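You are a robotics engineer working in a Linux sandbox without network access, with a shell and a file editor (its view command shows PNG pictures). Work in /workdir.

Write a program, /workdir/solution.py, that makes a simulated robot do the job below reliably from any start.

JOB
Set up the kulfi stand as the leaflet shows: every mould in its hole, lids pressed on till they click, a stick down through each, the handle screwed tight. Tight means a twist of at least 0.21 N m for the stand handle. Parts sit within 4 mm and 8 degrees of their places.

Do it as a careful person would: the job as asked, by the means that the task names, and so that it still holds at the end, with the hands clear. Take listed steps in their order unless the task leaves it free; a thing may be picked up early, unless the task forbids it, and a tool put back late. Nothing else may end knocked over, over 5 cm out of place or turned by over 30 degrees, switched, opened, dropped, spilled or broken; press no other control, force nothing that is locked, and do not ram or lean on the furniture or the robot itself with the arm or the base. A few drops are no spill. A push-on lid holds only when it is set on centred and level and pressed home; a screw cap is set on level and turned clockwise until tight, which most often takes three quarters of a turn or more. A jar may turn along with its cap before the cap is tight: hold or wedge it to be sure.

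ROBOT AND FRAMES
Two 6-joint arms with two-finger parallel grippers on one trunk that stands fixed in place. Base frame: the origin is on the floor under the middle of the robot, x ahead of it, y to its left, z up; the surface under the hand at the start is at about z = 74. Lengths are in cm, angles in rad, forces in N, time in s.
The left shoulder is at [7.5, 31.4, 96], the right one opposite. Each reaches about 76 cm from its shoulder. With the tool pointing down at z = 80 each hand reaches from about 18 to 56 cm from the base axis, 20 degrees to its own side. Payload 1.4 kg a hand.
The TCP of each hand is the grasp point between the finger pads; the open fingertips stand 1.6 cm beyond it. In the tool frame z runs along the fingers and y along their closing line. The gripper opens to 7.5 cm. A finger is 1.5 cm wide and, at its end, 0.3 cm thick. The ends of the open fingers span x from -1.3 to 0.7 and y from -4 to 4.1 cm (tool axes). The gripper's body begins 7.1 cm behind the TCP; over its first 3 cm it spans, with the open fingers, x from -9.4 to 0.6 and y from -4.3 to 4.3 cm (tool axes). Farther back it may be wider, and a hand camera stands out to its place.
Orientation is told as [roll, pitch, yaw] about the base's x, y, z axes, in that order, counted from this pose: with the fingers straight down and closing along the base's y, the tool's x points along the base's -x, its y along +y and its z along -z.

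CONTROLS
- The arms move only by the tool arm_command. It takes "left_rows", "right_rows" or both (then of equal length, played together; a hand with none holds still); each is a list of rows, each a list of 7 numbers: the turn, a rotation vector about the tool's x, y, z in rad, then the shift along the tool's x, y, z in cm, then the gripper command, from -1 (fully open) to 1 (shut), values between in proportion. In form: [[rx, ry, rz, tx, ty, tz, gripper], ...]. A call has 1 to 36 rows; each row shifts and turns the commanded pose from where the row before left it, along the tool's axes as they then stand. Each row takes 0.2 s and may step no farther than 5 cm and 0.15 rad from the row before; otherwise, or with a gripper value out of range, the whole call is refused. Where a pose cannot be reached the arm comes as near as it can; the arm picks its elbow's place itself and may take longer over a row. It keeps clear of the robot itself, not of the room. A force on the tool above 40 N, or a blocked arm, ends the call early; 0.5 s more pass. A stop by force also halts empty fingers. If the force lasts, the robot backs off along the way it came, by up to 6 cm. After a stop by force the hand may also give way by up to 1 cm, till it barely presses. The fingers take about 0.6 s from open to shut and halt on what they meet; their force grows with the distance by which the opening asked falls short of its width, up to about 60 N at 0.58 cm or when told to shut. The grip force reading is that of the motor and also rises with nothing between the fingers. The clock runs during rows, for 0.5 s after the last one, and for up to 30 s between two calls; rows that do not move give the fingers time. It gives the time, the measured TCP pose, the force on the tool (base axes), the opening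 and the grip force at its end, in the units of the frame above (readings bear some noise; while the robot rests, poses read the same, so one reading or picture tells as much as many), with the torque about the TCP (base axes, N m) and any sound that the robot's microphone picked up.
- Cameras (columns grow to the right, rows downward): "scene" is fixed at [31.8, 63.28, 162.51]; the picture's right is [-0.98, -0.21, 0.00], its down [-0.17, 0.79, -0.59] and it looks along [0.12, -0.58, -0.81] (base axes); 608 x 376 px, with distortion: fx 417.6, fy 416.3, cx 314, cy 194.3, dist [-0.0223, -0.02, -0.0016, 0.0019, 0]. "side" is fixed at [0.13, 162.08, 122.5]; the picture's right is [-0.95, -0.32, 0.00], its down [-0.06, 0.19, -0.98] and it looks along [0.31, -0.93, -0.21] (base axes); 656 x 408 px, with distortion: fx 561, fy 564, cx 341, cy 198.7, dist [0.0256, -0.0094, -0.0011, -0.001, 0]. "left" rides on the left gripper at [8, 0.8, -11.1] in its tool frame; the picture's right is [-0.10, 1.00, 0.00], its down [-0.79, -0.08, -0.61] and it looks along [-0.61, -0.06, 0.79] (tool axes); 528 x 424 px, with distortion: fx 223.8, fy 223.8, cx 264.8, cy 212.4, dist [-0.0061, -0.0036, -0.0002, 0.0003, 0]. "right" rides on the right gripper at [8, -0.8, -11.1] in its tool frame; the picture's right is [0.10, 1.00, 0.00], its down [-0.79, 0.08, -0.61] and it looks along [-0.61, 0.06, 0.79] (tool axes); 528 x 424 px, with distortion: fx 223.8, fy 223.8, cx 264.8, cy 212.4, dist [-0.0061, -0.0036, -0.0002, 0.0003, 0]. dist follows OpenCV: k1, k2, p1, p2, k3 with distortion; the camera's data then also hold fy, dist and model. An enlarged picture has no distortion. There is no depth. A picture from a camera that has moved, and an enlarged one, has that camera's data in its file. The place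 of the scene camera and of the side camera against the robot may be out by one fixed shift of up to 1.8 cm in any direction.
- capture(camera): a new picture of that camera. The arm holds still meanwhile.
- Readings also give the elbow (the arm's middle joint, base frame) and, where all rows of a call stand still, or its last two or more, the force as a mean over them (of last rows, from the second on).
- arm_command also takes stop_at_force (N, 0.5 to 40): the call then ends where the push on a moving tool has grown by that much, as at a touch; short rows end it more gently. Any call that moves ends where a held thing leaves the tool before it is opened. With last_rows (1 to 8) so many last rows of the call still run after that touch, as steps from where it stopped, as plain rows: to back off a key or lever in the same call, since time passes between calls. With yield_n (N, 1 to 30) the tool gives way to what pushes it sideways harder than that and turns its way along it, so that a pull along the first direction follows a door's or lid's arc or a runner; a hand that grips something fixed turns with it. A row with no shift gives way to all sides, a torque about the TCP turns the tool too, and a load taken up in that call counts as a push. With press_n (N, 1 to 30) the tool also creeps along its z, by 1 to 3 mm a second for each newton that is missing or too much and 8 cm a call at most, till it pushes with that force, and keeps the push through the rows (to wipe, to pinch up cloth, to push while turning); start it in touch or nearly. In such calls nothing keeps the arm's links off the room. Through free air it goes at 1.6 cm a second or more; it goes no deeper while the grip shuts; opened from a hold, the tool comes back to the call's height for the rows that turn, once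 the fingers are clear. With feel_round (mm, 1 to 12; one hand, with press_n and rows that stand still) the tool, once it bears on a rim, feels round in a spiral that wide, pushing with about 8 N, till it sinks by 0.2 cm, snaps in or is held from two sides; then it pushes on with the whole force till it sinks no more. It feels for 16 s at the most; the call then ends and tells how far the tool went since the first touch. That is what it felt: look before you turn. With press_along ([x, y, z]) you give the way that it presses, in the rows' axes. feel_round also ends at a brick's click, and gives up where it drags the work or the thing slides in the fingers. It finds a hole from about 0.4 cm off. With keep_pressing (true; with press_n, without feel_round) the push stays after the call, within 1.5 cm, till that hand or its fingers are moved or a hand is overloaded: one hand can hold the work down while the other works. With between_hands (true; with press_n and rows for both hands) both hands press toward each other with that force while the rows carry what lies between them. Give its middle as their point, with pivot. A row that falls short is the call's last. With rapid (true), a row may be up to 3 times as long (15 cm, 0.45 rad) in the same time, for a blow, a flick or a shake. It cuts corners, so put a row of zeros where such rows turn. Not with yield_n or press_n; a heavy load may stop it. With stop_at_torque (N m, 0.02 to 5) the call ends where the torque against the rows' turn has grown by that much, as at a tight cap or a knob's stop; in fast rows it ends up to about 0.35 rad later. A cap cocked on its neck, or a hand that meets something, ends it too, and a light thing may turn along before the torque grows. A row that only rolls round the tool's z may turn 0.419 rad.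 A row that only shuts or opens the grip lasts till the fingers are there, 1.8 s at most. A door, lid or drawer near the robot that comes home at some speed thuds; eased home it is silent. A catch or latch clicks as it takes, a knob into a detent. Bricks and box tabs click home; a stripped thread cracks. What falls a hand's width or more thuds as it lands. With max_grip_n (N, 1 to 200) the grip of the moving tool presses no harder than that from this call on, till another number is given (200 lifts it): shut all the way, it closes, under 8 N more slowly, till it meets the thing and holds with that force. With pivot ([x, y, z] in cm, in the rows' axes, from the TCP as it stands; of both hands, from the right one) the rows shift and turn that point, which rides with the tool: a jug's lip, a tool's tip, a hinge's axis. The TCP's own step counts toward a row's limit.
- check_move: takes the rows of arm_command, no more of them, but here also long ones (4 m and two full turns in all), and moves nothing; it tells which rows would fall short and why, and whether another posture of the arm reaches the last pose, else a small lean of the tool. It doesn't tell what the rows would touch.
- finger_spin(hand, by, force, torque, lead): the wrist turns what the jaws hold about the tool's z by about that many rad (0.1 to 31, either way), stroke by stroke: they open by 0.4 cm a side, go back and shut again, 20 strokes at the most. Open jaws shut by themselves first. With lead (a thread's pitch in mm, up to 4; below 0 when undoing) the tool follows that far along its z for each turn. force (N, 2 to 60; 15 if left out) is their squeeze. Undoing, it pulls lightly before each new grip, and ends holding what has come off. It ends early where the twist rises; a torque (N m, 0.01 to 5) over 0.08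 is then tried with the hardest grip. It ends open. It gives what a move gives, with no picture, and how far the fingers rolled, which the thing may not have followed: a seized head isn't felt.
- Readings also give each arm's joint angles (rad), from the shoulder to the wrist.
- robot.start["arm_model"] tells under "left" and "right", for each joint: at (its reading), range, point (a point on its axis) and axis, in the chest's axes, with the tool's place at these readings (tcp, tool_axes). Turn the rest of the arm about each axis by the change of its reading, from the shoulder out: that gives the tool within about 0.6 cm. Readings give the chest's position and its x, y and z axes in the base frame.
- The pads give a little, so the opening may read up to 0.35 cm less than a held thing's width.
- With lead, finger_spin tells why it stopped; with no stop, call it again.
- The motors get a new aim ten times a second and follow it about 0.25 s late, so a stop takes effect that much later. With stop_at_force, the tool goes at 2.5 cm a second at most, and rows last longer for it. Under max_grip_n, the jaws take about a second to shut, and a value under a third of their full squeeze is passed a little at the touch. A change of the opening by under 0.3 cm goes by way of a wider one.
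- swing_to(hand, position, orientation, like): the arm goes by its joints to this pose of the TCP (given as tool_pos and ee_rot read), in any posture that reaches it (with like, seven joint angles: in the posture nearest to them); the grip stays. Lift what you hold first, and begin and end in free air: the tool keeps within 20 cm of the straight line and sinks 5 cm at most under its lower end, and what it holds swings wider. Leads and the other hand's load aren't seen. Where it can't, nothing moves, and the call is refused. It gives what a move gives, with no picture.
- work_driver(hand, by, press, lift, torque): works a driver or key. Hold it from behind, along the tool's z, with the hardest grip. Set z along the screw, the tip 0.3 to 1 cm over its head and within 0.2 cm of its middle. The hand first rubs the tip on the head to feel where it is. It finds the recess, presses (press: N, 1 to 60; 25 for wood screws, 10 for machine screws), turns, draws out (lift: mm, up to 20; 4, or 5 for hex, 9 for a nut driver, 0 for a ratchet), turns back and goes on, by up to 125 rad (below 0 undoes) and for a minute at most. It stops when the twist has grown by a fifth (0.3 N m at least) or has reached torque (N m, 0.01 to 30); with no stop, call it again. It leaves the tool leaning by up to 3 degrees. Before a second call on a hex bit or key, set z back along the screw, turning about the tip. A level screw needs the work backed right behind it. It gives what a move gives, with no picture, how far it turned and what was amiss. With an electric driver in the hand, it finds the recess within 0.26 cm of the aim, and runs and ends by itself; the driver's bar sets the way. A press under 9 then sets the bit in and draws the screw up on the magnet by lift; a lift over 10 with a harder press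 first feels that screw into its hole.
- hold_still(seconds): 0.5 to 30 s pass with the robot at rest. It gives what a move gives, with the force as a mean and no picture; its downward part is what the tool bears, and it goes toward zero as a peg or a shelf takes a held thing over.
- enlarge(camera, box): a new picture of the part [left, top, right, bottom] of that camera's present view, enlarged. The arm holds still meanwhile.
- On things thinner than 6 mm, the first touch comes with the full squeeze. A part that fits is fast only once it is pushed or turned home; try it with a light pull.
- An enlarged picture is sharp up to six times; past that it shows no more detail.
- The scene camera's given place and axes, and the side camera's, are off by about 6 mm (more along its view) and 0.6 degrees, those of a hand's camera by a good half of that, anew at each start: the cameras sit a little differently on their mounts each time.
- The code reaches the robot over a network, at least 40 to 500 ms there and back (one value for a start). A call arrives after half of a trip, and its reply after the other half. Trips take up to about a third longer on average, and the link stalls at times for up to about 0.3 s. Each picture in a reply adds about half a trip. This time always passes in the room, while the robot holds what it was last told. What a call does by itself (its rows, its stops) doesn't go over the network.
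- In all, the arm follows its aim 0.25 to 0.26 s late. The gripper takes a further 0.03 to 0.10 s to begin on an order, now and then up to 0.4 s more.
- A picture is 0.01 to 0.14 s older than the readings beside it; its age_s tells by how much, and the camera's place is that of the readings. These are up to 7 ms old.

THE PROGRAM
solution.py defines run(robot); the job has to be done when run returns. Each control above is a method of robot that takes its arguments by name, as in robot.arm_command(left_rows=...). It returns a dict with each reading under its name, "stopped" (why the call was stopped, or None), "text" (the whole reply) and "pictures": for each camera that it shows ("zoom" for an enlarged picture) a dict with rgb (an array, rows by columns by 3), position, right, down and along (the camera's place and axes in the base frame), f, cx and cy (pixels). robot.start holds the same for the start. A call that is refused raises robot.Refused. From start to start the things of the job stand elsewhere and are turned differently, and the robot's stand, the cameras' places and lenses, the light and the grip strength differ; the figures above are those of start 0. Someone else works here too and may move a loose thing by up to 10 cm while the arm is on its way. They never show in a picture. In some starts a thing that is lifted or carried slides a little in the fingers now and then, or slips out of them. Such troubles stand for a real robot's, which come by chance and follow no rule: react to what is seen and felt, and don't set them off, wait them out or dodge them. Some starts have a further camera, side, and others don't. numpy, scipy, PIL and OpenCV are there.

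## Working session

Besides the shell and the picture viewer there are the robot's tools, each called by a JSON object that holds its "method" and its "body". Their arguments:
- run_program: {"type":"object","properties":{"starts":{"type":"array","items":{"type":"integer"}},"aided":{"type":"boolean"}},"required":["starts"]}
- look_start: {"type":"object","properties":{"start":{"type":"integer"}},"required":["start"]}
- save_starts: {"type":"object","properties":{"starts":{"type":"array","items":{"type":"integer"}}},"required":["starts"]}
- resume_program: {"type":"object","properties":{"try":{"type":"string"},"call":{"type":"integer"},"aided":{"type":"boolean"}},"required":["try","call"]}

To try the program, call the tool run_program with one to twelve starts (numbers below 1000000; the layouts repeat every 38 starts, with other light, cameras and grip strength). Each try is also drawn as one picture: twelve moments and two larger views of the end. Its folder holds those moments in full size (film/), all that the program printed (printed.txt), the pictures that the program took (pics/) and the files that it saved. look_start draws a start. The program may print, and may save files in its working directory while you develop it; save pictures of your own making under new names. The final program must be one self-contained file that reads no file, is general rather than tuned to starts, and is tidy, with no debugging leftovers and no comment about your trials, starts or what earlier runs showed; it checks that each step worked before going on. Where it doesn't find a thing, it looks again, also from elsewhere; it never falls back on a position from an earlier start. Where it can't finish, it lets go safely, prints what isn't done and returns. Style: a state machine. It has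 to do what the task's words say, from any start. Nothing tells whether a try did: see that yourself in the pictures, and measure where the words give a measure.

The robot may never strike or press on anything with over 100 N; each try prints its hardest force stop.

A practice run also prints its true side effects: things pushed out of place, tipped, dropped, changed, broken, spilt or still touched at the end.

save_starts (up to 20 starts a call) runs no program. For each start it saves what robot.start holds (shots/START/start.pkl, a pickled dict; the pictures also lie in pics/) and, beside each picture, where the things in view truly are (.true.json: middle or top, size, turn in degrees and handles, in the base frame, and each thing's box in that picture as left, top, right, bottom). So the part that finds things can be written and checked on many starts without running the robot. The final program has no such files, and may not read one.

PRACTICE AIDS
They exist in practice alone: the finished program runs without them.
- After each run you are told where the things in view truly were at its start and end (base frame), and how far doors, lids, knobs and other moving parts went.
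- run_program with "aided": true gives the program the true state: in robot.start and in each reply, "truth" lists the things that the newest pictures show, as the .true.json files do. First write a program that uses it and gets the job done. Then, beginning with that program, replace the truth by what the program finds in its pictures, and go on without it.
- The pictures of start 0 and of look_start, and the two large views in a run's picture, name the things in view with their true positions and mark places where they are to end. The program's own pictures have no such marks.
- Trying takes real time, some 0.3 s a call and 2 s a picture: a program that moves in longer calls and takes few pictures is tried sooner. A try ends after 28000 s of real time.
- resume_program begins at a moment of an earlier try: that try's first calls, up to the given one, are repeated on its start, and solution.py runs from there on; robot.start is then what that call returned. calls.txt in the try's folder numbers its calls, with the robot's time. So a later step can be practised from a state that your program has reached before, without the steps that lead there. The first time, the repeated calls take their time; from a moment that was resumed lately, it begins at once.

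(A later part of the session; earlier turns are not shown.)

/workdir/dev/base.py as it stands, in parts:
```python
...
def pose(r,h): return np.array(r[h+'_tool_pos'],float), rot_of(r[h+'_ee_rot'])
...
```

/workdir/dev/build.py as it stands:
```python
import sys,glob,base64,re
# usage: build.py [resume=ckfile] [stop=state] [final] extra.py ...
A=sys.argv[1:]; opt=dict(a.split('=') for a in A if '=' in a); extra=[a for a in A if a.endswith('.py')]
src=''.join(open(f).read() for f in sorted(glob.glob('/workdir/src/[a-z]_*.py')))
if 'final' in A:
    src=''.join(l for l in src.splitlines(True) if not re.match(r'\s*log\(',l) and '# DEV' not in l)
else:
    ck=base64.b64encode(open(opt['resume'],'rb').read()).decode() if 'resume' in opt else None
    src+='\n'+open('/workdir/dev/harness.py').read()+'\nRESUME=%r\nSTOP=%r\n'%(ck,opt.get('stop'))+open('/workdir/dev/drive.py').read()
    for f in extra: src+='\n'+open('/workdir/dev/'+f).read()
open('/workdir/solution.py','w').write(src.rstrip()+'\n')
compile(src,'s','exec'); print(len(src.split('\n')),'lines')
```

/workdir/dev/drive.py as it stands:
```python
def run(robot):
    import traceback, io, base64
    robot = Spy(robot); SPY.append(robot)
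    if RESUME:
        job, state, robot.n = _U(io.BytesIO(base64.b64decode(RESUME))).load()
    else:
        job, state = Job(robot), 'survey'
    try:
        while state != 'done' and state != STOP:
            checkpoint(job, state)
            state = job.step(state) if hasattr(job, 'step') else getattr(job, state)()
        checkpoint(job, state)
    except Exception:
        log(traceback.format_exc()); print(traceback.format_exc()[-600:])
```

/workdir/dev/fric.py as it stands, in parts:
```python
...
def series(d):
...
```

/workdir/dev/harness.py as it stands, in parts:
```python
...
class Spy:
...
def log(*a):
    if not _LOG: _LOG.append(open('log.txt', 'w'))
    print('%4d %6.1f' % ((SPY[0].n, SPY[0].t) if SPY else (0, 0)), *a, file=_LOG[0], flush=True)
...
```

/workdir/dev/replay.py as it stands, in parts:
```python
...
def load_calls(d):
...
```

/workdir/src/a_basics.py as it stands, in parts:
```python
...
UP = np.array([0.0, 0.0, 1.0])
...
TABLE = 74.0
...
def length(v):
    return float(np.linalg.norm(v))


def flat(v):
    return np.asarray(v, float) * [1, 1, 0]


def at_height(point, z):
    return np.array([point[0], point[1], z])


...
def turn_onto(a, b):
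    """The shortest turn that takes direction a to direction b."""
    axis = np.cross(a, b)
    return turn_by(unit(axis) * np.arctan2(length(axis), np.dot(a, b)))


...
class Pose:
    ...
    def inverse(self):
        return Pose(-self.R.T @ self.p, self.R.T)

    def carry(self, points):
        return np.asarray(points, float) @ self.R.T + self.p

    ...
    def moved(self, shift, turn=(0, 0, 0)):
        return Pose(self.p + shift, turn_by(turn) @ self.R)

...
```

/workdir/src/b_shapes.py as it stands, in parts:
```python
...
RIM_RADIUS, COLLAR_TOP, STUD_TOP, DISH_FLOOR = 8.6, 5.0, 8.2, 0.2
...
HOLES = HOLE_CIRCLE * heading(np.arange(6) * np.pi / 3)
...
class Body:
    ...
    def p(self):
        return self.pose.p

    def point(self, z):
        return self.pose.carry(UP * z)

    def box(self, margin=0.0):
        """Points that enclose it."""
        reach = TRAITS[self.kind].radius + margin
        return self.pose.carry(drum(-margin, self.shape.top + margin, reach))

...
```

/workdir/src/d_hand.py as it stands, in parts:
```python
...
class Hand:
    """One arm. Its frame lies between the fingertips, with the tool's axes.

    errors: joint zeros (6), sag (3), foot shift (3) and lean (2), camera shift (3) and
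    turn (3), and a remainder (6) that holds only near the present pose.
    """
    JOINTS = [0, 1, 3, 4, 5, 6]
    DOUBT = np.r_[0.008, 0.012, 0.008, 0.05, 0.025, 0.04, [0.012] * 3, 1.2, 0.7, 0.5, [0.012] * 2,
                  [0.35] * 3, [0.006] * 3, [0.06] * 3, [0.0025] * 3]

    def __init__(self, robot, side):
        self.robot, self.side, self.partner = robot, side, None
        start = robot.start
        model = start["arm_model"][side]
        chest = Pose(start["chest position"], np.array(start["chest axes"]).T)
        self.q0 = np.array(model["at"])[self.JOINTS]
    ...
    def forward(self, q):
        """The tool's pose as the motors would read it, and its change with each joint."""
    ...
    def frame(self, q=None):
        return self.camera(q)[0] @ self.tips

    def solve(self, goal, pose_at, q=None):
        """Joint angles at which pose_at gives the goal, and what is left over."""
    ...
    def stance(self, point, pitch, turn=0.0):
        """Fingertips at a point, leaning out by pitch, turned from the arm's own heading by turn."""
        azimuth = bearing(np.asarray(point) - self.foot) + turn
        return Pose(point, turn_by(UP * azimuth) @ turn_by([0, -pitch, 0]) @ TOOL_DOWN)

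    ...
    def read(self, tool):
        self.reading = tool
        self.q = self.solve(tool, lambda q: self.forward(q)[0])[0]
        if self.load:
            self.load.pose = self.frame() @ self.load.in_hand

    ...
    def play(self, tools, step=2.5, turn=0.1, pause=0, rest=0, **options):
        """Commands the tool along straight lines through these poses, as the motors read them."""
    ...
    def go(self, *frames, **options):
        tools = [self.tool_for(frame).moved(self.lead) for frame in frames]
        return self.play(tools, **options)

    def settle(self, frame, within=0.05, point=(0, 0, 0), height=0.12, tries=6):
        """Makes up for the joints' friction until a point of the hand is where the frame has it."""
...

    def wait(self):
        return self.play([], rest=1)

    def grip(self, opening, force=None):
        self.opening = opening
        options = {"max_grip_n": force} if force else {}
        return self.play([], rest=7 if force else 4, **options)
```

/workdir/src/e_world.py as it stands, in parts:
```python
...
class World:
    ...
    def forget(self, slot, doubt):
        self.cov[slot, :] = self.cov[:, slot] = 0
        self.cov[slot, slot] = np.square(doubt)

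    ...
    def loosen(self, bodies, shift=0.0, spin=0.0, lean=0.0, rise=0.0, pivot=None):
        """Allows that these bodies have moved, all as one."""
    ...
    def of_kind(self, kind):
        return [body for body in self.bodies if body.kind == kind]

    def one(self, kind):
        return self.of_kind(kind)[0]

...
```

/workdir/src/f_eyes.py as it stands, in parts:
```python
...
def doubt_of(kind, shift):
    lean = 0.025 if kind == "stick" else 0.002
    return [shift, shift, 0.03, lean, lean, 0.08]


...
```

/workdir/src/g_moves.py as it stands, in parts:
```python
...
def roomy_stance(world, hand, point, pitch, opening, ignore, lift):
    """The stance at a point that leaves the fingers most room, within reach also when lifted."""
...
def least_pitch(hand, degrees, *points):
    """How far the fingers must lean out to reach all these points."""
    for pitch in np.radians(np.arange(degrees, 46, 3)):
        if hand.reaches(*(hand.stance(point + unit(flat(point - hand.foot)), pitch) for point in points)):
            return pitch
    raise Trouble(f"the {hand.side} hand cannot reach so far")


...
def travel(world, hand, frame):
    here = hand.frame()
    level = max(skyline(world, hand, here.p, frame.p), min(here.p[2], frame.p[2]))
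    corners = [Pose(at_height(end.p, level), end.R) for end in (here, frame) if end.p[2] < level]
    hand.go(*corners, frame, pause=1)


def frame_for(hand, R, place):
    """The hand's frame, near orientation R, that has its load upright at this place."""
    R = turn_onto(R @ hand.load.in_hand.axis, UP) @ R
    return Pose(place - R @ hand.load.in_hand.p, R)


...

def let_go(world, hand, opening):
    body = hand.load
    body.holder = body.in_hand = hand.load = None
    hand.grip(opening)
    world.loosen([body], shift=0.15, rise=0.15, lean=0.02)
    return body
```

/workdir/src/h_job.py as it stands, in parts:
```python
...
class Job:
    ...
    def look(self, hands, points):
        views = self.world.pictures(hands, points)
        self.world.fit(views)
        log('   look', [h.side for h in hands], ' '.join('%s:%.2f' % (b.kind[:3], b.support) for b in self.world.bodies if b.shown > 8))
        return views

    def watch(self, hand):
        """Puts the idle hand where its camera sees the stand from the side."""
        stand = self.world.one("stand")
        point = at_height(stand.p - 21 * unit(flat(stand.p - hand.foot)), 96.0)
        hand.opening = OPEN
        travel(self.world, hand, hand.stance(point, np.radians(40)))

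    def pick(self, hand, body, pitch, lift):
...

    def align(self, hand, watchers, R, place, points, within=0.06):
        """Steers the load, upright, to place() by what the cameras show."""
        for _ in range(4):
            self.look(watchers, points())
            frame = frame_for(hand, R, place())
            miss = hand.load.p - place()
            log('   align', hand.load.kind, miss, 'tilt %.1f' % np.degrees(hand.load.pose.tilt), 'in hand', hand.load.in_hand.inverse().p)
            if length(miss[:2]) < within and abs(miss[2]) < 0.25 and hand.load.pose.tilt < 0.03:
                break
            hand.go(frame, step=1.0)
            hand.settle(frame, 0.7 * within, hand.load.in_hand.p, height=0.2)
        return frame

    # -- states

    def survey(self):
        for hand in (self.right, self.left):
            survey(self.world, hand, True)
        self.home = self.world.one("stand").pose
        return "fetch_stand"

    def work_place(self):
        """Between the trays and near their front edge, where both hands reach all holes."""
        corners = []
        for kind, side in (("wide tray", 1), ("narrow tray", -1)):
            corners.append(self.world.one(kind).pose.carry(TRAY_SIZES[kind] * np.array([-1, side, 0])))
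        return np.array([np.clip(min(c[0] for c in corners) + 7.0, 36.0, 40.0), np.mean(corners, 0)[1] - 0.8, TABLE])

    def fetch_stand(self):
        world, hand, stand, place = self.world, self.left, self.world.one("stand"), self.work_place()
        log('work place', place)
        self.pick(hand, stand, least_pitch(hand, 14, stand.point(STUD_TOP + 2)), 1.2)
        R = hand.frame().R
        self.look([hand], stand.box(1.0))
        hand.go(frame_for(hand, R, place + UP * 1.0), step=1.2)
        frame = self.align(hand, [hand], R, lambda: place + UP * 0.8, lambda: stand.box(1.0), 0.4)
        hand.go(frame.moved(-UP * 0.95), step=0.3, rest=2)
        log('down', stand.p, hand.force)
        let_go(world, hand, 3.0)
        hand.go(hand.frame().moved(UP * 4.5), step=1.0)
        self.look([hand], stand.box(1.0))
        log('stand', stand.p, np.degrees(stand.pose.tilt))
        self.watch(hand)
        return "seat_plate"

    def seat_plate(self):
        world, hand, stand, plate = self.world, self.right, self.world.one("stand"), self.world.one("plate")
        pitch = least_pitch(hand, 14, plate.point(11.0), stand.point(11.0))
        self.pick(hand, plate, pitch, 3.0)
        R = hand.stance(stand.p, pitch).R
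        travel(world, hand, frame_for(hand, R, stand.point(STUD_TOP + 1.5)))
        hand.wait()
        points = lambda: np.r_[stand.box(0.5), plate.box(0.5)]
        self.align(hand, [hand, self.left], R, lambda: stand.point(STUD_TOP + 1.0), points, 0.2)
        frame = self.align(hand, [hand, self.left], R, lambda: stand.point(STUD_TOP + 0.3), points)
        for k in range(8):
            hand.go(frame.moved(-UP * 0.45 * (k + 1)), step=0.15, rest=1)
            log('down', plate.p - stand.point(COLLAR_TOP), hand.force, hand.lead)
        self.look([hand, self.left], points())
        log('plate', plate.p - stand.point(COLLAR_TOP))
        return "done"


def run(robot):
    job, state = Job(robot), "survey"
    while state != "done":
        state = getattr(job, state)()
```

```bash
cd /workdir/dev; export OMP_NUM_THREADS=1; cat > fric2.py <<'E'
from fric import *
d=sys.argv[1]; o=series(d); C=load_calls(d)
class F: start=C[0][2]
np.set_printoptions(precision=2,suppress=True,linewidth=200,formatter={'float':'{:6.2f}'.format})
for s in o:
    h=Hand(F,s); X=[];Y=[]
    for n,q0,Q,q,gap,Fo,qr in o[s]:
        r=C[n][2]; J=h.forward(q)[1].copy(); J[:3]/=100
        tau=-J.T@np.r_[r[s+'_contact_force'],r[s+'_ft_torque']]
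        X.append(Q[-1]-q); Y.append(tau)
        if len(sys.argv)>2: print(n,(Q[-1]-q)*1e3,tau,r[s+'_contact_force'],r.get(s+'_mean force'))
    X=np.array(X);Y=np.array(Y)
    for j in range(6):
        A=np.c_[X[:,j],np.ones(len(X))]; c=np.linalg.lstsq(A,Y[:,j],rcond=None)[0]; print(s,j,c,'rms',(A@c-Y[:,j]).std().round(3),'of',Y[:,j].std().round(3))
E
python fric2.py ../runs/011_start12 v | tail -40; python - <<'E'
import sys; sys.path.insert(0,'/workdir/dev')
from replay import *
C=load_calls('/workdir/runs/011_start12'); print(C[79][2]['text']); print(C[79][1])
E
```

```text
left 3 [ 17.25  -0.05] rms 0.859 of 0.865
left 4 [ -1.90  -0.02] rms 0.094 of 0.094
left 5 [  0.91   0.01] rms 0.033 of 0.033
1 [ -3.41   3.60   0.85  -8.31   1.49  -7.97] [  0.01   0.04   0.51   0.39  -0.01   0.01] [1.6, 0.4, 0.6] [2.42, 0.37, 1.65]
3 [ -3.43   1.75  -2.45   3.88  -0.70  -0.82] [ -0.06  -0.09  -0.26  -0.18   0.08  -0.01] [-0.7, -0.2, -0.3] [-0.78, -1.31, -0.62]
5 [ -1.06   5.51  -3.73   0.05  -3.84  -3.57] [ -0.22   0.21   0.47   0.25   0.14   0.00] [1.0, 0.7, 0.7] [2.31, -0.27, 1.31]
7 [ -1.12   9.27 -11.28   4.66  -1.32  -1.50] [  0.08  -0.45  -0.89  -0.56  -0.02  -0.01] [-1.6, -1.3, -1.1] [-3.38, -2.33, -1.5]
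9 [ -6.54  -8.87   7.40   0.35  -1.60  -0.77] [  0.03   0.55   1.10   0.51  -0.01   0.02] [1.4, 0.2, 2.5] None
45 [ -0.10  11.75 -13.78  15.78   3.87   3.29] [ -0.07  -0.26  -1.11  -0.89   0.05  -0.05] [-3.8, 0.1, 0.7] None
46 [ -0.09  11.84 -13.54  15.44   3.90   3.27] [  0.07  -0.25  -0.98  -0.72  -0.01   0.03] [-3.4, -0.3, 0.4] [-2.53, 0.13, 0.06]
48 [ -0.51  10.66  -7.41   5.17   4.10   2.12] [ -0.42   0.41   0.02  -0.18   0.18  -0.05] [-0.8, 0.9, 1.3] None
49 [  0.16   7.52  -2.27   2.20   3.66   0.86] [ -0.31   0.36   0.02  -0.17   0.12  -0.06] [-0.6, 0.7, 1.2] None
50 [ -1.79   9.38  -8.84   2.91   3.45   0.97] [ -0.30  -0.61  -2.19  -1.64   0.14  -0.01] [-7.1, 0.4, 1.5] None
51 [  0.99   8.98  -9.88   6.43   2.11   2.64] [ -0.18  -0.99  -1.48  -0.87   0.07  -0.02] [-3.5, 0.3, -0.8] None
52 [  2.07   6.25  -4.44   2.61   4.65   4.64] [  0.24   0.07  -0.12  -0.14  -0.06   0.04] [-0.6, -0.6, 0.4] None
53 [  2.14   5.01  -4.52   5.01   1.45  -5.81] [  0.35   0.35   0.66   0.38  -0.13  -0.01] [1.9, -0.6, 0.2] [1.35, 0.1, 0.22]
54 [  1.67 -18.58  -5.40  -4.16   1.86   1.04] [  0.30  -1.57  -1.57  -0.66  -0.13   0.07] [-2.7, -0.8, -2.7] None
55 [ -0.31  -3.65  -8.34  -3.58  -2.13  -4.82] [  0.10  -0.81  -0.52  -0.10  -0.03   0.01] [0.1, -0.2, -1.7] None
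56 [ -0.17  -3.33  -8.89  -3.35  -2.09  -4.69] [  0.04  -0.47  -0.49  -0.25   0.03  -0.01] [-0.5, -0.7, -0.8] [-0.14, -0.01, -1.36]
59 [  2.21  -5.08 -11.08  -2.10  -0.97  -4.56] [ -0.20  -0.14   1.15   1.20   0.09  -0.07] [3.1, 4.3, -1.5] None
60 [  1.07   2.26 -25.67   8.17  -1.29  -2.83] [  0.35  -1.31  -1.54  -0.83  -0.17   0.03] [-1.6, -2.9, -2.2] None
65 [  1.95  -1.74 -12.84   1.59  -1.77  -2.28] [  0.12  -0.47  -0.19   0.05  -0.01   0.03] [0.5, 0.1, -1.1] None
66 [  1.62  -5.51  -6.01  -1.45  -1.86  -2.59] [  0.06  -0.82  -0.51  -0.06  -0.05   0.05] [0.1, -0.2, -1.8] None
67 [  1.51 -11.23  -2.14  -5.59  -2.14  -2.62] [  0.28  -0.35  -0.01   0.19  -0.12   0.04] [1.0, 0.2, -1.0] None
68 [  1.44  -8.91 -12.81   1.74  -2.20  -2.68] [  0.07  -1.52  -1.54  -0.72  -0.03  -0.02] [-1.7, -2.1, -2.7] None
69 [  1.77  -5.39 -15.23   3.63  -1.99  -2.40] [  0.40  -1.16  -1.04  -0.39  -0.11   0.05] [-0.4, -1.8, -2.3] None
72 [  2.39  -6.98  -3.75  -6.79  -1.83  -3.88] [  0.05  -1.70  -2.85  -1.96  -0.01  -0.02] [-5.1, -5.9, -1.8] None
73 [  2.70  -3.39  -4.74  -9.40  -1.75  -3.58] [ -0.14  -0.53  -0.44  -0.16   0.04   0.02] [-0.5, -0.2, -1.0] None
74 [  2.37  -9.39   5.04 -18.25  -0.05  -3.84] [  0.05  -0.30  -0.25  -0.11  -0.05   0.05] [0.0, -0.3, -0.5] None
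75 [  2.29 -11.47   0.92 -12.04  -0.07  -3.92] [  0.06  -0.67  -0.41  -0.07  -0.05   0.02] [0.1, -0.1, -1.4] None
76 [  2.83  -7.47  -1.81 -11.34   0.43  -2.47] [  0.36  -0.47  -0.64  -0.42  -0.11  -0.01] [-0.4, -1.5, -0.5] None
77 [  2.75 -11.63   2.05 -13.01   0.05  -3.50] [ -0.27   0.04  -0.01  -0.05   0.16  -0.04] [-0.5, 0.3, 0.2] None
78 [  3.26 -11.20   0.47 -11.86   0.19  -3.02] [ -0.29  -0.39  -0.40  -0.20   0.12  -0.03] [-0.9, -0.1, -0.6] None
79 [  2.58 -11.51   9.61 -22.67  -0.07  -3.65] [  0.18   0.89   1.22   0.75  -0.08   0.04] [2.2, 1.9, 1.0] None
right 0 [ 20.94   0.01] rms 0.215 of 0.22
right 1 [ 18.90  -0.37] rms 0.604 of 0.625
right 2 [ 66.48  -0.09] rms 0.795 of 0.927
right 3 [-23.59  -0.29] rms 0.586 of 0.621
right 4 [  8.55   0.00] rms 0.091 of 0.093
right 5 [ -0.45   0.00] rms 0.035 of 0.035
time: 103.3
left_tool_pos: [21.09, 17.51, 98.5]
left_ee_rot: [-0.094, -0.719, -0.571]
left_contact_force: [0.9, -1.1, 0.1]
left_ft_torque: [-0.02, -0.06, -0.02]
left_gripper_width: 7.49
left_grip_force: 0.0
left_joint angles: [0.637, -0.836, 0.0, 2.419, 0.836, 1.52, 0.051]
left_elbow: [-8.1, 40.5, 113.71]
right_tool_pos: [37.19, 5.42, 81.85]
right_ee_rot: [0.005, -0.272, 0.888]
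right_contact_force: [2.2, 1.9, 1.0]
right_ft_torque: [0.01, -0.03, 0.01]
right_gripper_width: 2.26
right_grip_force: 33.5
right_joint angles: [0.846, 0.808, 0.0, 1.328, 0.735, 1.555, -0.04]
right_elbow: [19.97, -14.2, 114.2]
right joints allow a turn about the tool's z of: [2.094, -2.094]
chest position: [0.01, -0.01, 96.0]
chest axes: [[1.0, 0.0, 0.0], [0.0, 1.0, 0.0], [0.0, 0.0, 1.0]]
{'right_rows': [[-6.180012831291335e-07, 2.231344444134413e-06, -1.5275654419375288e-06, 0.03314207985594781, 0.0006458221303971026, 0.10759930730998662, 1.0], [-6.180012831291335e-07, 2.231344444134413e-06, -1.527565441937529e-06, 0.03314183877822485, 0.0006458062603758774, 0.10759938166022744, 1.0], [-6.180012831291335e-07, 2.2313444441344127e-06, -1.527565441937529e-06, 0.03314159770036024, 0.0006457903899404417, 0.10759945600992049, 1.0], [-6.180012831291337e-07, 2.2313444441344127e-06, -1.527565441937529e-06, 0.03314135662235397, 0.000645774519090796, 0.10759953035906582, 1.0], [0.0, 0.0, 0.0, 0.0, 0.0, 0.0, 1.0]]}
```

```bash
cd /workdir; cat > dev/e8.py <<'E'
def run(robot):
    robot = Spy(robot); SPY.append(robot)
    R, L = Hand(robot, 'right'), Hand(robot, 'left'); R.partner, L.partner = L, R
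    h = L; h.opening = 0
    def show(tag):
        r = h.reply; qc = h.solve(h.command, lambda q: h.forward(q)[0])[0]; J = h.forward(h.q)[1].copy(); J[:3] /= 100
        F = np.array(r.get('left_mean force') or r['left_contact_force'])
        log(tag, 'tip', h.frame().p, 'dq', ((qc - h.q) * 1e3).round(0), 'F', F, 'T', h.torque, 'tau', -J.T @ np.r_[h.force, h.torque], 'pitch %.1f' % np.degrees(np.arccos(-h.frame().R[2, 2])))
    f = h.stance(np.array([36, 8, 80.]), np.radians(20))
    h.go(f.moved(UP * 15), f, rest=3); show('air')
    for dz in (-1, -2, -1, 0, 1, 0, -1):
        h.go(f.moved(UP * dz), step=.5, rest=3); show('air%d' % dz)
    z = 79.
    while z > 70:
        z -= .5; f = Pose(at_height(f.p, z), f.R); h.go(f, step=.25, rest=3); show('z %.1f' % z)
    h.go(Pose(at_height(f.p, 80), f.R), rest=3); show('up')
    z = 80
    while h.frame().p[2] - z < .5:
        z -= .5; h.go(Pose(at_height(f.p, z), f.R), step=.25, rest=1)
    show('touch'); q0 = h.q.copy(); J = h.forward(q0)[1].copy(); J[:3] /= 100
    for Fz in (4, 8, 12, 16, 20, 25, 30, 15, 4):
        dq = J.T @ np.r_[0, 0, -Fz, 0, 0, 0] / np.array([80, 80, 80, 40, 10, 10])
        h.play([h.forward(q0 + dq)[0]], step=.4, rest=3); show('joint %d' % Fz)
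    h.go(Pose(at_height(f.p, 80), f.R), rest=3); show('up')
    h.go(Pose(at_height(f.p, z), f.R), step=.5, rest=3); show('touch')
    for Fz in (10, 20):
        h.play([], rest=20, press_n=Fz, press_along=list(-UP @ h.command.R), keep_pressing=True); show('press %d' % Fz); log(h.reply['text'][-300:])
    h.go(Pose(at_height(f.p, 85), f.R), rest=3); show('up')
E
python dev/build.py e8.py
```

```text
1240 lines
```

{"method": "run_program", "body": {"starts": [12], "aided": true}}

```text
start 12: the program ran to its end; ended at 106 s after 54 calls; force stops 0; side effects: none; picture: runs/012_start12/film.png
truly, at the start (base frame, cm): kulfi stand middle [52.2, 4.2, 78.1], turned -90.0 degrees; holder plate middle [52.5, -28.9, 76.0], turned -75.0 degrees; kulfi mould middle [36.5, 40.2, 79.6], turned -90.0 degrees; kulfi mould middle [36.5, 32.0, 79.6], turned -90.0 degrees; kulfi mould middle [36.5, 23.8, 79.6], turned -90.0 degrees; kulfi mould middle [45.0, 40.2, 79.6], turned -90.0 degrees; kulfi mould middle [45.0, 32.0, 79.6], turned -90.0 degrees; kulfi mould middle [45.0, 23.8, 79.6], turned -90.0 degrees; bamboo stick middle [54.3, 42.2, 81.7], turned -90.0 degrees; bamboo stick middle [54.7, 38.0, 81.7], turned -90.0 degrees; bamboo stick middle [54.5, 34.0, 81.7], turned -90.0 degrees; bamboo stick middle [54.5, 30.0, 81.7], turned -90.0 degrees; bamboo stick middle [54.3, 26.0, 81.7], turned -90.0 degrees; bamboo stick middle [54.3, 22.2, 81.7], turned -90.0 degrees; mould lid middle [34.6, -11.6, 76.2], turned -89.0 degrees; mould lid middle [34.7, -19.4, 76.2], turned -89.0 degrees
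truly, at the end (base frame, cm): kulfi stand middle [52.2, 4.2, 78.1], turned -90.0 degrees; holder plate middle [52.5, -28.9, 76.0], turned -75.0 degrees; kulfi mould middle [36.5, 40.2, 79.6], turned -90.0 degrees; kulfi mould middle [36.5, 32.0, 79.6], turned -90.0 degrees; kulfi mould middle [36.5, 23.8, 79.6], turned -90.0 degrees; kulfi mould middle [45.0, 40.2, 79.6], turned -90.0 degrees; kulfi mould middle [45.0, 32.0, 79.6], turned -90.0 degrees; kulfi mould middle [45.0, 23.8, 79.6], turned -90.0 degrees; bamboo stick middle [54.3, 42.2, 81.7], turned -90.0 degrees; bamboo stick middle [54.7, 38.0, 81.7], turned -90.0 degrees; bamboo stick middle [54.5, 34.0, 81.7], turned -90.0 degrees; bamboo stick middle [54.5, 30.0, 81.7], turned -90.0 degrees; bamboo stick middle [54.3, 26.0, 81.7], turned -90.0 degrees; bamboo stick middle [54.3, 22.2, 81.7], turned -90.0 degrees; mould lid middle [34.6, -11.6, 76.2], turned -89.0 degrees; mould lid middle [34.7, -19.4, 76.2], turned -89.0 degrees
```

```bash
cd /workdir/runs/012_start12; cut -c12-220 log.txt | grep -vE "^ ?(chest|right)"
```

```text
 air tip [36.1   7.95 80.25] dq [-0.  7.  0. -0. -2. -1.] F [-0.43  0.52  1.14] T [-0.02  0.04  0.02] tau [ 0.09  0.05 -0.19 -0.18 -0.   -0.02] pitch 20.4
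 air-1 tip [36.12  7.92 79.19] dq [-1.  5.  1.  2. -3. -1.] F [0.25 0.21 1.27] T [0.02 0.   0.  ] tau [ 0.12  0.18  0.16  0.04 -0.07  0.02] pitch 20.4
 air-2 tip [36.03  7.96 78.15] dq [-2.  5. -1. -0. -3. -2.] F [-0.26  0.69  0.88] T [ 0.    0.03 -0.03] tau [ 0.03 -0.11 -0.37 -0.25  0.    0.03] pitch 20.2
 air-1 tip [35.83  8.1  78.69] dq [-0. -8. -2.  0. -0. -1.] F [ 0.35 -0.14 -2.01] T [0.01 0.   0.02] tau [ 0.09 -0.32 -0.3  -0.1  -0.04 -0.01] pitch 19.5
 air0 tip [35.87  8.11 79.69] dq [ 0. -7. -3.  3. -0. -0.] F [ 0.61 -0.53 -1.51] T [-0.01  0.    0.  ] tau [-0.3  -0.27 -0.12  0.03  0.14 -0.04] pitch 19.6
 air1 tip [35.93  8.06 80.67] dq [ 0. -8. -3.  6. -0. -1.] F [ 0.62 -0.53 -1.59] T [ 0.   -0.06  0.  ] tau [ 0.27  0.06  0.29  0.24 -0.15  0.04] pitch 19.7
 air0 tip [36.14  7.91 80.15] dq [ 0.  0.  6. -4.  0.  1.] F [ 0.48 -0.2   1.35] T [ 0.01  0.04 -0.02] tau [-0.16  0.49  0.77  0.36  0.08 -0.  ] pitch 20.2
 air-1 tip [36.09  7.93 79.14] dq [-0.  3.  1.  1.  0.  1.] F [ 0.19 -0.04  1.4 ] T [ 0.02  0.01 -0.02] tau [-0.04  0.66  0.67  0.23  0.01  0.02] pitch 20.3
 z 78.5 tip [36.11  7.95 78.77] dq [ 1.  6.  3. -4. -0. -0.] F [-0.01 -0.09  1.13] T [ 0.04 -0.01  0.  ] tau [ 0.2   0.71  0.55  0.12 -0.13  0.04] pitch 20.3
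 z 78.0 tip [36.1   7.94 78.26] dq [ 0.  6.  2. -4.  1.  2.] F [-0.15  0.52  0.93] T [-0.01  0.01 -0.01] tau [-0.09  0.32  0.23  0.04  0.05 -0.01] pitch 20.3
 z 77.5 tip [36.07  7.98 77.74] dq [ 1.  6.  2. -5. -0. -0.] F [ 0.48 -0.55  1.23] T [ 0.   -0.02  0.05] tau [ 0.2   0.55  0.39  0.09 -0.1  -0.02] pitch 20.2
 z 77.0 tip [36.06  7.98 77.25] dq [ 1.  7.  1. -5. -0. -0.] F [-0.18  0.06  1.29] T [ 0.    0.03 -0.04] tau [-0.38 -0.12 -0.26 -0.16  0.18 -0.01] pitch 20.2
 z 76.5 tip [36.04  7.93 76.68] dq [-1.  4.  2. -3.  0.  1.] F [-0.39  0.48  1.78] T [0.01 0.01 0.  ] tau [-0.25  0.18  0.04 -0.04  0.11 -0.03] pitch 20.2
 z 76.0 tip [36.    7.9  76.16] dq [-2.  4.  2. -4. -0. -1.] F [-0.99  1.36  1.14] T [-0.03  0.02 -0.02] tau [ 0.11  0.11 -0.04 -0.07 -0.02  0.02] pitch 20.1
 z 75.5 tip [36.09  7.89 75.71] dq [-1.  5.  2. -2.  0.  0.] F [-0.84  0.5   1.55] T [-0.01  0.    0.04] tau [-0.16  0.49  0.24  0.01  0.08 -0.06] pitch 20.3
 z 75.0 tip [36.02  7.94 75.2 ] dq [-1.  5.  2. -5. -0. -1.] F [-0.2   0.44  1.4 ] T [0.02 0.01 0.03] tau [-0.04  0.14  0.01 -0.05  0.01 -0.03] pitch 20.1
 z 74.5 tip [36.    7.95 74.67] dq [-2.  6. -2.  0. -3. -2.] F [-0.18  0.21  0.81] T [ 0.   -0.02 -0.01] tau [-0.22  0.17 -0.02 -0.06  0.09 -0.01] pitch 20.2
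 z 74.0 tip [36.    7.98 74.31] dq [-2. 11. -2. -5. -2. -1.] F [-1.53  1.49  3.95] T [-0.01 -0.01 -0.02] tau [ 0.14  0.32 -0.55 -0.48 -0.07  0.04] pitch 20.2
 z 73.5 tip [36.03  8.01 74.27] dq [ -0.  23.   3. -24.  -2.  -0.] F [-2.67  1.32  6.7 ] T [ 0.05 -0.02  0.06] tau [ 0.17  1.43  0.11 -0.37 -0.12 -0.02] pitch 20.1
 z 73.0 tip [36.02  7.96 74.23] dq [ -2.  37.   6. -41.  -2.  -1.] F [-3.66  2.48 10.74] T [0.05 0.   0.02] tau [-0.26  2.58  0.2  -0.67  0.08 -0.04] pitch 20.1
 z 72.5 tip [36.04  7.99 74.19] dq [ -1.  51.   7. -56.  -2.  -1.] F [-4.44  2.77 15.14] T [0.09 0.   0.03] tau [ 0.13  3.43  0.25 -0.92 -0.13  0.01] pitch 20.1
 z 72.0 tip [36.04  8.01 74.15] dq [ -0.  66.   8. -72.  -2.   0.] F [-5.62  3.51 18.92] T [0.12 0.06 0.02] tau [ 0.02  5.36  1.22 -0.86 -0.07  0.  ] pitch 20.1
 z 71.5 tip [36.04  8.01 74.12] dq [ -0.  81.   9. -88.  -2.   0.] F [-6.79  4.79 22.47] T [0.1  0.07 0.05] tau [-0.15  6.01  0.97 -1.23  0.03 -0.06] pitch 20.1
 z 71.0 tip [36.03  8.01 74.07] dq [  -0.   96.    9. -102.   -2.   -0.] F [-8.93  5.92 26.28] T [0.12 0.09 0.02] tau [-0.06  6.9   1.15 -1.39 -0.02 -0.01] pitch 20.1
 z 70.5 tip [36.02  8.01 74.04] dq [  -0.  110.   11. -121.   -2.   -0.] F [-9.96  6.49 30.27] T [0.17 0.11 0.04] tau [-0.1   7.78  0.81 -1.93 -0.03 -0.03] pitch 20.0
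 z 70.0 tip [35.89  8.08 73.73] dq [  -2.  115.   17. -144.   -3.   -0.] F [-10.37   6.68  32.76] T [0.15 0.09 0.03] tau [-0.3   8.77  1.62 -1.67  0.06 -0.04] pitch 19.3
 up tip [35.83  8.17 79.55] dq [ -0.  -6. -11.  13.  -3.   1.] F [-0.3  -0.2  -1.25] T [-0.02  0.    0.03] tau [ 0.11 -0.45 -0.46 -0.16 -0.03 -0.02] pitch 19.7
 touch tip [36.01  8.07 74.26] dq [ -0.  26.  -4. -18.  -4.   1.] F [-2.3  1.6  7. ] T [0.05 0.05 0.01] tau [-0.01  1.79  0.2  -0.45 -0.01 -0.01] pitch 20.3
 joint 4 tip [35.94  8.04 74.27] dq [-1. 21.  4. 11.  1. -0.] F [ 0.18 -0.21  5.75] T [0.05 0.06 0.  ] tau [-0.26  1.87  0.96  0.06  0.11 -0.03] pitch 20.5
 joint 8 tip [35.92  8.09 74.22] dq [-1. 40.  8. 24. -2. -0.] F [ 0.06 -0.11 10.23] T [0.06 0.03 0.06] tau [-0.12  3.05  1.68  0.23  0.03 -0.06] pitch 20.7
 joint 12 tip [35.94  8.13 74.16] dq [-0. 54. 21. 25. -1.  1.] F [-2.36  1.06 13.37] T [0.08 0.02 0.05] tau [-0.36  3.97  1.76  0.    0.11 -0.07] pitch 20.5
 joint 16 tip [35.88  8.14 74.1 ] dq [-2. 71. 29. 32. -4.  1.] F [-1.34  0.96 18.01] T [0.09 0.06 0.03] tau [ 0.2   6.02  3.39  0.51 -0.14  0.01] pitch 20.5
 joint 20 tip [35.88  8.16 74.06] dq [-1. 90. 33. 47. -4.  2.] F [-1.26  0.41 21.45] T [0.11 0.02 0.03] tau [-0.33  6.84  3.24  0.19  0.06 -0.04] pitch 20.8
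 joint 25 tip [35.82  8.22 73.94] dq [ -2. 108.  45.  53.  -6.   1.] F [-2.83  0.87 27.35] T [0.13 0.03 0.02] tau [-0.21  8.75  4.4   0.43 -0.02 -0.01] pitch 20.6
 joint 30 tip [35.42  8.5  73.47] dq [ -4. 120.  51.  60.  -9.   2.] F [-1.64 -0.19 29.49] T [0.11 0.03 0.01] tau [-0.26  9.62  5.3   0.8  -0.   -0.  ] pitch 19.8
 joint 15 tip [35.91  8.17 74.11] dq [-2. 68. 23. 36. -5.  1.] F [-1.46 -0.26 16.6 ] T [0.09 0.04 0.04] tau [-0.12  5.51  2.92  0.35 -0.01 -0.03] pitch 20.7
 joint 4 tip [35.97  8.07 74.28] dq [ 0. 23.  0. 16.  2.  3.] F [-0.4   0.19  4.55] T [ 0.02 -0.01  0.01] tau [-0.24  1.78  0.86  0.06  0.09 -0.03] pitch 20.7
 up tip [35.82  8.3  79.66] dq [ 3. -4. -8.  4. -1.  4.] F [ 0.08 -0.24 -1.38] T [ 0.   -0.03  0.03] tau [ 0.09 -0.38 -0.05  0.15 -0.05 -0.01] pitch 19.5
 touch tip [35.96  8.08 74.25] dq [  0.  26.  -5. -18.  -2.   0.] F [-2.72  1.8   8.07] T [0.05 0.01 0.03] tau [-0.22  2.5   0.75 -0.26  0.07 -0.05] pitch 20.2
 press 10 tip [35.99  8.1  74.21] dq [0. 0. 0. 0. 0. 0.] F [-4.13  3.09 12.55] T [ 0.07  0.06 -0.01] tau [-0.29  3.61  0.54 -0.78  0.11 -0.02] pitch 20.2
 9
force: 0.0
 angles: [-0.424, 0.091, 0.0, 1.751, 1.3, 1.581, -0.424]
: [10.01, -31.79, 122.31]
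 allow a turn about the tool's z of: [2.094, -2.094]
ion: [-0.01, -0.01, 96.0]
 [[1.0, 0.0, 0.0002], [0.0, 1.0, 0.0], [-0.0002, 0.0, 1.0]]
 press 20 tip [35.96  8.07 74.11] dq [0. 0. 0. 0. 0. 0.] F [-6.85  4.65 21.36] T [0.16 0.11 0.  ] tau [-0.22  5.94  1.02 -1.23  0.03 -0.  ] pitch 19.9
 9
force: 0.1
 angles: [-0.424, 0.091, 0.0, 1.751, 1.3, 1.581, -0.424]
: [10.01, -31.79, 122.31]
 allow a turn about the tool's z of: [2.094, -2.094]
ion: [-0.02, -0.01, 96.0]
 [[1.0, 0.0, 0.0004], [0.0, 1.0, 0.0], [-0.0004, 0.0, 1.0]]
 up tip [35.96  8.19 81.87] dq [  3. -58. -59. 110.  -1.   3.] F [-0.03 -0.06 -1.33] T [-0.01 -0.03 -0.01] tau [ 0.19 -0.11 -0.15 -0.05 -0.1   0.04] pitch 19.6
```

```bash
cd /workdir/dev; export OMP_NUM_THREADS=1; cat > fric3.py <<'E'
from fric import *
d=sys.argv[1]; o=series(d); C=load_calls(d)
class F: start=C[0][2]
np.set_printoptions(precision=3,suppress=True,linewidth=200)
s='left'; h=Hand(F,s); X=[];Y=[]
for n,q0,Q,q,gap,Fo,qr in o[s]:
    r=C[n][2]; J=h.forward(q)[1].copy(); J[:3]/=100
    if r.get(s+'_mean force') and r[s+'_mean force'][2]>4:
        tau=-J.T@np.r_[r[s+'_contact_force'],r[s+'_ft_torque']]; print(n,(Q[-1]-q)[1:4],tau[1:4],r[s+'_contact_force'],r[s+'_mean force'], q[1:4],qr[1:4])
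print(J, h.hinges, h.axes)
E
python fric3.py ../runs/012_start12
```

```text
19 [ 0.023  0.003 -0.024] [ 1.43   0.11  -0.374] [-1.8, 1.7, 5.6] [-2.67, 1.32, 6.7] [0.543 2.105 0.142] [0.545 2.105 0.141]
20 [ 0.037  0.006 -0.041] [ 2.579  0.201 -0.674] [-4.0, 2.0, 10.1] [-3.66, 2.48, 10.74] [0.545 2.105 0.141] [0.545 2.105 0.14 ]
21 [ 0.051  0.007 -0.056] [ 3.429  0.247 -0.916] [-4.6, 3.7, 13.5] [-4.44, 2.77, 15.14] [0.546 2.105 0.139] [0.546 2.105 0.14 ]
22 [ 0.066  0.008 -0.072] [ 5.363  1.219 -0.861] [-5.2, 3.8, 19.6] [-5.62, 3.51, 18.92] [0.547 2.106 0.138] [0.548 2.105 0.138]
23 [ 0.081  0.009 -0.088] [ 6.014  0.971 -1.232] [-7.2, 4.6, 22.7] [-6.79, 4.79, 22.47] [0.548 2.106 0.137] [0.55  2.105 0.138]
24 [ 0.096  0.009 -0.102] [ 6.9    1.149 -1.387] [-7.9, 5.5, 26.0] [-8.93, 5.92, 26.28] [0.549 2.107 0.135] [0.55  2.105 0.136]
25 [ 0.11   0.011 -0.121] [ 7.78   0.81  -1.931] [-10.2, 7.0, 30.3] [-9.96, 6.49, 30.27] [0.551 2.104 0.137] [0.552 2.105 0.136]
26 [ 0.115  0.017 -0.144] [ 8.766  1.621 -1.666] [-9.7, 6.0, 32.7] [-10.37, 6.68, 32.76] [0.563 2.098 0.143] [0.564 2.098 0.143]
41 [0.021 0.004 0.011] [1.866 0.963 0.063] [-0.8, -0.3, 5.9] [0.18, -0.21, 5.75] [0.537 2.118 0.128] [0.538 2.119 0.127]
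42 [0.039 0.008 0.024] [3.046 1.679 0.225] [-0.7, -0.1, 9.3] [0.06, -0.11, 10.23] [0.536 2.125 0.12 ] [0.536 2.124 0.119]
43 [0.054 0.021 0.025] [3.973 1.765 0.002] [-2.3, 0.3, 12.9] [-2.36, 1.06, 13.37] [0.539 2.122 0.123] [0.539 2.122 0.122]
44 [0.07  0.029 0.033] [6.021 3.391 0.508] [-0.3, 0.8, 18.2] [-1.34, 0.96, 18.01] [0.54  2.124 0.12 ] [0.541 2.122 0.12 ]
45 [0.09  0.033 0.047] [6.837 3.239 0.192] [-2.9, 0.9, 21.8] [-1.26, 0.41, 21.45] [0.538 2.131 0.109] [0.538 2.131 0.11 ]
46 [0.108 0.045 0.053] [8.746 4.401 0.429] [-2.6, 1.1, 27.4] [-2.83, 0.87, 27.35] [0.541 2.132 0.108] [0.541 2.131 0.112]
47 [0.12  0.051 0.06 ] [9.62  5.297 0.796] [-1.4, 0.1, 29.4] [-1.64, -0.19, 29.49] [0.55  2.14  0.107] [0.55  2.14  0.105]
48 [0.068 0.023 0.036] [5.509 2.919 0.348] [-1.3, 0.4, 17.0] [-1.46, -0.26, 16.6] [0.538 2.128 0.115] [0.538 2.126 0.117]
49 [0.023 0.    0.016] [1.78  0.856 0.061] [-1.0, -0.1, 5.6] [-0.4, 0.19, 4.55] [0.535 2.122 0.123] [0.536 2.121 0.124]
51 [ 0.026 -0.004 -0.018] [ 2.503  0.75  -0.264] [-2.4, 0.9, 8.8] [-2.72, 1.8, 8.07] [0.54  2.113 0.136] [0.541 2.11  0.138]
[[-0.215 -0.102 -0.302 -0.195  0.098 -0.026]
 [-0.295  0.074  0.22   0.142  0.134 -0.035]
 [-0.    -0.345 -0.254 -0.039  0.    -0.   ]
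 [ 0.     0.589  0.589  0.589  0.761 -0.272]
 [ 0.     0.808  0.808  0.808 -0.555  0.197]
 [-1.     0.     0.     0.     0.335  0.942]] [[  6.01  29.99  91.91]
 [  7.5   31.33  96.  ]
 [  8.61  32.34 122.36]
 [ 27.34  49.23 121.76]
 [ 30.3   51.91 114.38]
 [ 27.35  49.3  110.83]] [[ 0.     0.    -1.   ]
 [-0.67   0.742  0.   ]
 [-0.67   0.742  0.   ]
 [-0.67   0.742  0.   ]
 [ 0.742  0.67   0.005]
 [ 0.004 -0.012  1.   ]]
```

```bash
cd /workdir; python - <<'E'
p='/workdir/src/d_hand.py'; s=open(p).read()
s=s.replace('''    DOUBT = np.r_[''','''    STIFFNESS = np.array([80.0, 78.0, 85.0, 13.0, 10.0, 10.0])
    DOUBT = np.r_[''')
s=s.replace('''    def wait(self):''','''    def press(self, q, newtons, **options):
        """Aims past the joint angles q by just what the soft joints need to push straight down."""
        levers = self.forward(q)[1][2] / 100
        return self.play([self.forward(q - newtons * levers / self.STIFFNESS)[0]], step=0.35, turn=0.03, **options)

    def wait(self):''')
open(p,'w').write(s)
p='/workdir/src/g_moves.py'; s=open(p).read()
s=s.replace('''    hand.go(*corners, frame, pause=1)
''','''    hand.lead = np.zeros(3)
    hand.go(*corners, frame, pause=1, step=3.0, turn=0.12)
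''')
a=s.index("def let_go")
s=s[:a]+'''def let_go(world, hand, opening, level=None):
    """Opens the fingers; with a level, the load then stands upright at that height."""
    body = hand.load
    body.holder = body.in_hand = hand.load = None
    hand.grip(opening)
    if level is None:
        world.loosen([body], shift=0.12, rise=0.15, lean=0.03, spin=0.03)
    else:
        body.pose = Pose(at_height(body.point(1.0), level), turn_onto(body.pose.axis, UP) @ body.pose.R)
        world.forget(body.slot, doubt_of(body.kind, 0.2))


def withdraw(hand, height):
    hand.lead = np.zeros(3)
    hand.go(hand.frame().moved(UP * height), step=1.0, rest=1)


'''
open(p,'w').write(s)
p='/workdir/src/h_job.py'; s=open(p).read()
a=s.index("    def align("); b=s.index("    # -- states")
s=s[:a]+'''    def steer(self, hand, R, place, heights, points, within, watchers=None):
        """Brings the load down over place() in steps, upright, by what the cameras show."""
        heights = list(heights)
        for _ in range(len(heights) + 3):
            self.look(watchers or [hand, hand.partner], points())
            miss = hand.load.p - place()
            log('   steer', hand.load.kind, miss, 'tilt %.1f' % np.degrees(hand.load.pose.tilt), 'in hand', hand.load.in_hand.inverse().p, 'lead', hand.lead)
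            frame = frame_for(hand, R, place() + UP * heights[0])
            if len(heights) == 1 and length(miss[:2]) < within and abs(miss[2] - heights[0]) < 0.25:
                break
            heights = heights[1:] or heights
            frame = frame_for(hand, R, place() + UP * heights[0])
            hand.go(frame, step=0.6, rest=1)
            hand.settle(frame, 0.7 * within, hand.load.in_hand.p, height=0.2)
        return frame_for(hand, R, place())

'''+s[b:]
a=s.index("    def fetch_stand("); b=s.index("def run(")
s=s[:a]+'''    def fetch_stand(self):
        world, hand, stand, place = self.world, self.left, self.world.one("stand"), self.work_place()
        log('work place', place)
        self.pick(hand, stand, least_pitch(hand, 14, stand.point(STUD_TOP + 2)), 2.6)
        R = hand.frame().R
        log('   lifted', stand.p, np.degrees(stand.pose.tilt))
        hand.go(frame_for(hand, R, place + UP * 2.6), step=1.5, rest=1)
        self.look([hand], stand.box(1.0))
        log('   carried', stand.p, np.degrees(stand.pose.tilt))
        hand.lead = np.zeros(3)
        hand.go(frame_for(hand, R, place - UP * 0.1), step=0.3, rest=2)
        log('down', stand.p, hand.force)
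        let_go(world, hand, 3.0, TABLE)
        withdraw(hand, 4.5)
        self.look([hand], stand.box(1.0))
        log('stand', stand.p, np.degrees(stand.pose.tilt))
        self.watch(hand)
        return "seat_plate"

    def seat_plate(self):
        world, hand, stand, plate = self.world, self.right, self.world.one("stand"), self.world.one("plate")
        pitch = least_pitch(hand, 14, plate.point(11.0), stand.point(11.0))
        self.pick(hand, plate, pitch, 3.0)
        R = hand.stance(stand.p, pitch).R
        travel(world, hand, frame_for(hand, R, stand.point(STUD_TOP + 2.2)))
        points = lambda: np.r_[stand.box(0.5), plate.box(0.5)]
        frame = self.steer(hand, R, lambda: stand.point(STUD_TOP), (1.8, 0.9, 0.3), points, 0.06)
        hand.go(frame.moved(-UP * 1.2), step=0.15, rest=1)
        log('down', plate.p - stand.point(COLLAR_TOP), hand.force, hand.lead)
        hand.go(frame.moved(-UP * 3.7), step=0.3, rest=1)
        log('down', plate.p - stand.point(COLLAR_TOP), hand.force, hand.lead)
        let_go(world, hand, 4.6)
        withdraw(hand, 5.0)
        self.look([hand, self.left], points())
        log('plate', plate.p - stand.point(COLLAR_TOP), np.degrees(plate.pose.tilt))
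        self.watch(hand)
        return "set_mould"

    def on_stand(self, kind):
        stand = self.world.one("stand")
        return [body for body in self.world.of_kind(kind) if length(flat(body.p - stand.p)) < RIM_RADIUS]

    def waiting(self, kind):
        return [body for body in self.world.of_kind(kind) if body not in self.on_stand(kind)]

    def set_mould(self):
        world, hand, plate = self.world, self.left, self.world.one("plate")
        free = [hole for hole in HOLES
                if all(length(flat(plate.pose.carry(hole) - mould.p)) > 2 for mould in self.on_stand("mould"))]
        hole = max(free, key=lambda hole: length(flat(plate.pose.carry(hole) - hand.foot)))
        mould = min(self.waiting("mould"), key=lambda mould: length(flat(mould.p - hand.foot)))
        place = lambda: at_height(plate.pose.carry(hole), TABLE + DISH_FLOOR)
        pitch = least_pitch(hand, 14, mould.point(19.0), place() + UP * 19.0)
        self.pick(hand, mould, pitch, 2.0)
        R = roomy_stance(world, hand, place() + UP * 7.5, pitch, 5.6, [mould], 11.0).R
        travel(world, hand, frame_for(hand, R, place() + UP * 6.5))
        points = lambda: np.r_[plate.box(0.3), mould.box(0.5)]
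        frame = self.steer(hand, R, place, (6.5, 1.8), points, 0.15)
        hand.go(frame.moved(-UP * 0.15), step=0.3, rest=1)
        log('down', mould.p - place(), hand.force, hand.lead)
        let_go(world, hand, 5.6)
        withdraw(hand, 4.0)
        self.look([hand, hand.partner], points())
        log('mould', mould.p - place(), np.degrees(mould.pose.tilt))
        if self.waiting("mould"):
            return "set_mould"
        self.watch(hand)
        return "done"


'''+s[b:]
open(p,'w').write(s)
E
python dev/build.py
```

```text
1265 lines
```

{"method": "run_program", "body": {"starts": [12], "aided": true}}

```text
start 12: the program ran to its end; ended at 106 s after 76 calls; force stops 0; side effects: kulfi mould1 is still touched; picture: runs/013_start12/film.png
truly, at the start (base frame, cm): kulfi stand middle [52.2, 4.2, 78.1], turned -90.0 degrees; holder plate middle [52.5, -28.9, 76.0], turned -75.0 degrees; kulfi mould middle [36.5, 40.2, 79.6], turned -90.0 degrees; kulfi mould middle [36.5, 32.0, 79.6], turned -90.0 degrees; kulfi mould middle [36.5, 23.8, 79.6], turned -90.0 degrees; kulfi mould middle [45.0, 40.2, 79.6], turned -90.0 degrees; kulfi mould middle [45.0, 32.0, 79.6], turned -90.0 degrees; kulfi mould middle [45.0, 23.8, 79.6], turned -90.0 degrees; bamboo stick middle [54.3, 42.2, 81.7], turned -90.0 degrees; bamboo stick middle [54.7, 38.0, 81.7], turned -90.0 degrees; bamboo stick middle [54.5, 34.0, 81.7], turned -90.0 degrees; bamboo stick middle [54.5, 30.0, 81.7], turned -90.0 degrees; bamboo stick middle [54.3, 26.0, 81.7], turned -90.0 degrees; bamboo stick middle [54.3, 22.2, 81.7], turned -90.0 degrees; mould lid middle [34.6, -11.6, 76.2], turned -89.0 degrees; mould lid middle [34.7, -19.4, 76.2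], turned -89.0 degrees
truly, at the end (base frame, cm): kulfi stand middle [36.9, 5.1, 78.1], turned -90.0 degrees; holder plate middle [36.9, 5.1, 80.0], turned -24.0 degrees; kulfi mould middle [36.5, 40.2, 79.6], turned -90.0 degrees; kulfi mould middle [36.6, 32.2, 79.7], turned -90.0 degrees; kulfi mould middle [36.5, 23.8, 79.6], turned -90.0 degrees; kulfi mould middle [45.0, 40.2, 79.6], turned -90.0 degrees; kulfi mould middle [45.0, 32.0, 79.6], turned -90.0 degrees; kulfi mould middle [45.0, 23.8, 79.6], turned -90.0 degrees; bamboo stick middle [54.3, 42.2, 81.7], turned -90.0 degrees; bamboo stick middle [54.7, 38.0, 81.7], turned -90.0 degrees; bamboo stick middle [54.5, 34.0, 81.7], turned -90.0 degrees; bamboo stick middle [54.5, 30.0, 81.7], turned -90.0 degrees; bamboo stick middle [54.3, 26.0, 81.7], turned -90.0 degrees; bamboo stick middle [54.3, 22.2, 81.7], turned -90.0 degrees; mould lid middle [34.6, -11.6, 76.2], turned -89.0 degrees; mould lid middle [34.7, -19.4, 76.2], turned -89.0 degrees
Traceback (most recent call last):
  File "solution.py", line 1261, in run
    state = job.step(state) if hasattr(job, 'step') else getattr(job, state)()
                                                         ~~~~~~~~~~~~~~~~~~~^^
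  File "solution.py", line 1171, in set_mould
    self.pick(hand, mould, pitch, 2.0)
    ~~~~~~~~~^^^^^^^^^^^^^^^^^^^^^^^^^
  File "solution.py", line 1077, in pick
    raise Trouble(f"the {body.kind} is not where it was")
<run_path>.Trouble: the mould is not where it was
```

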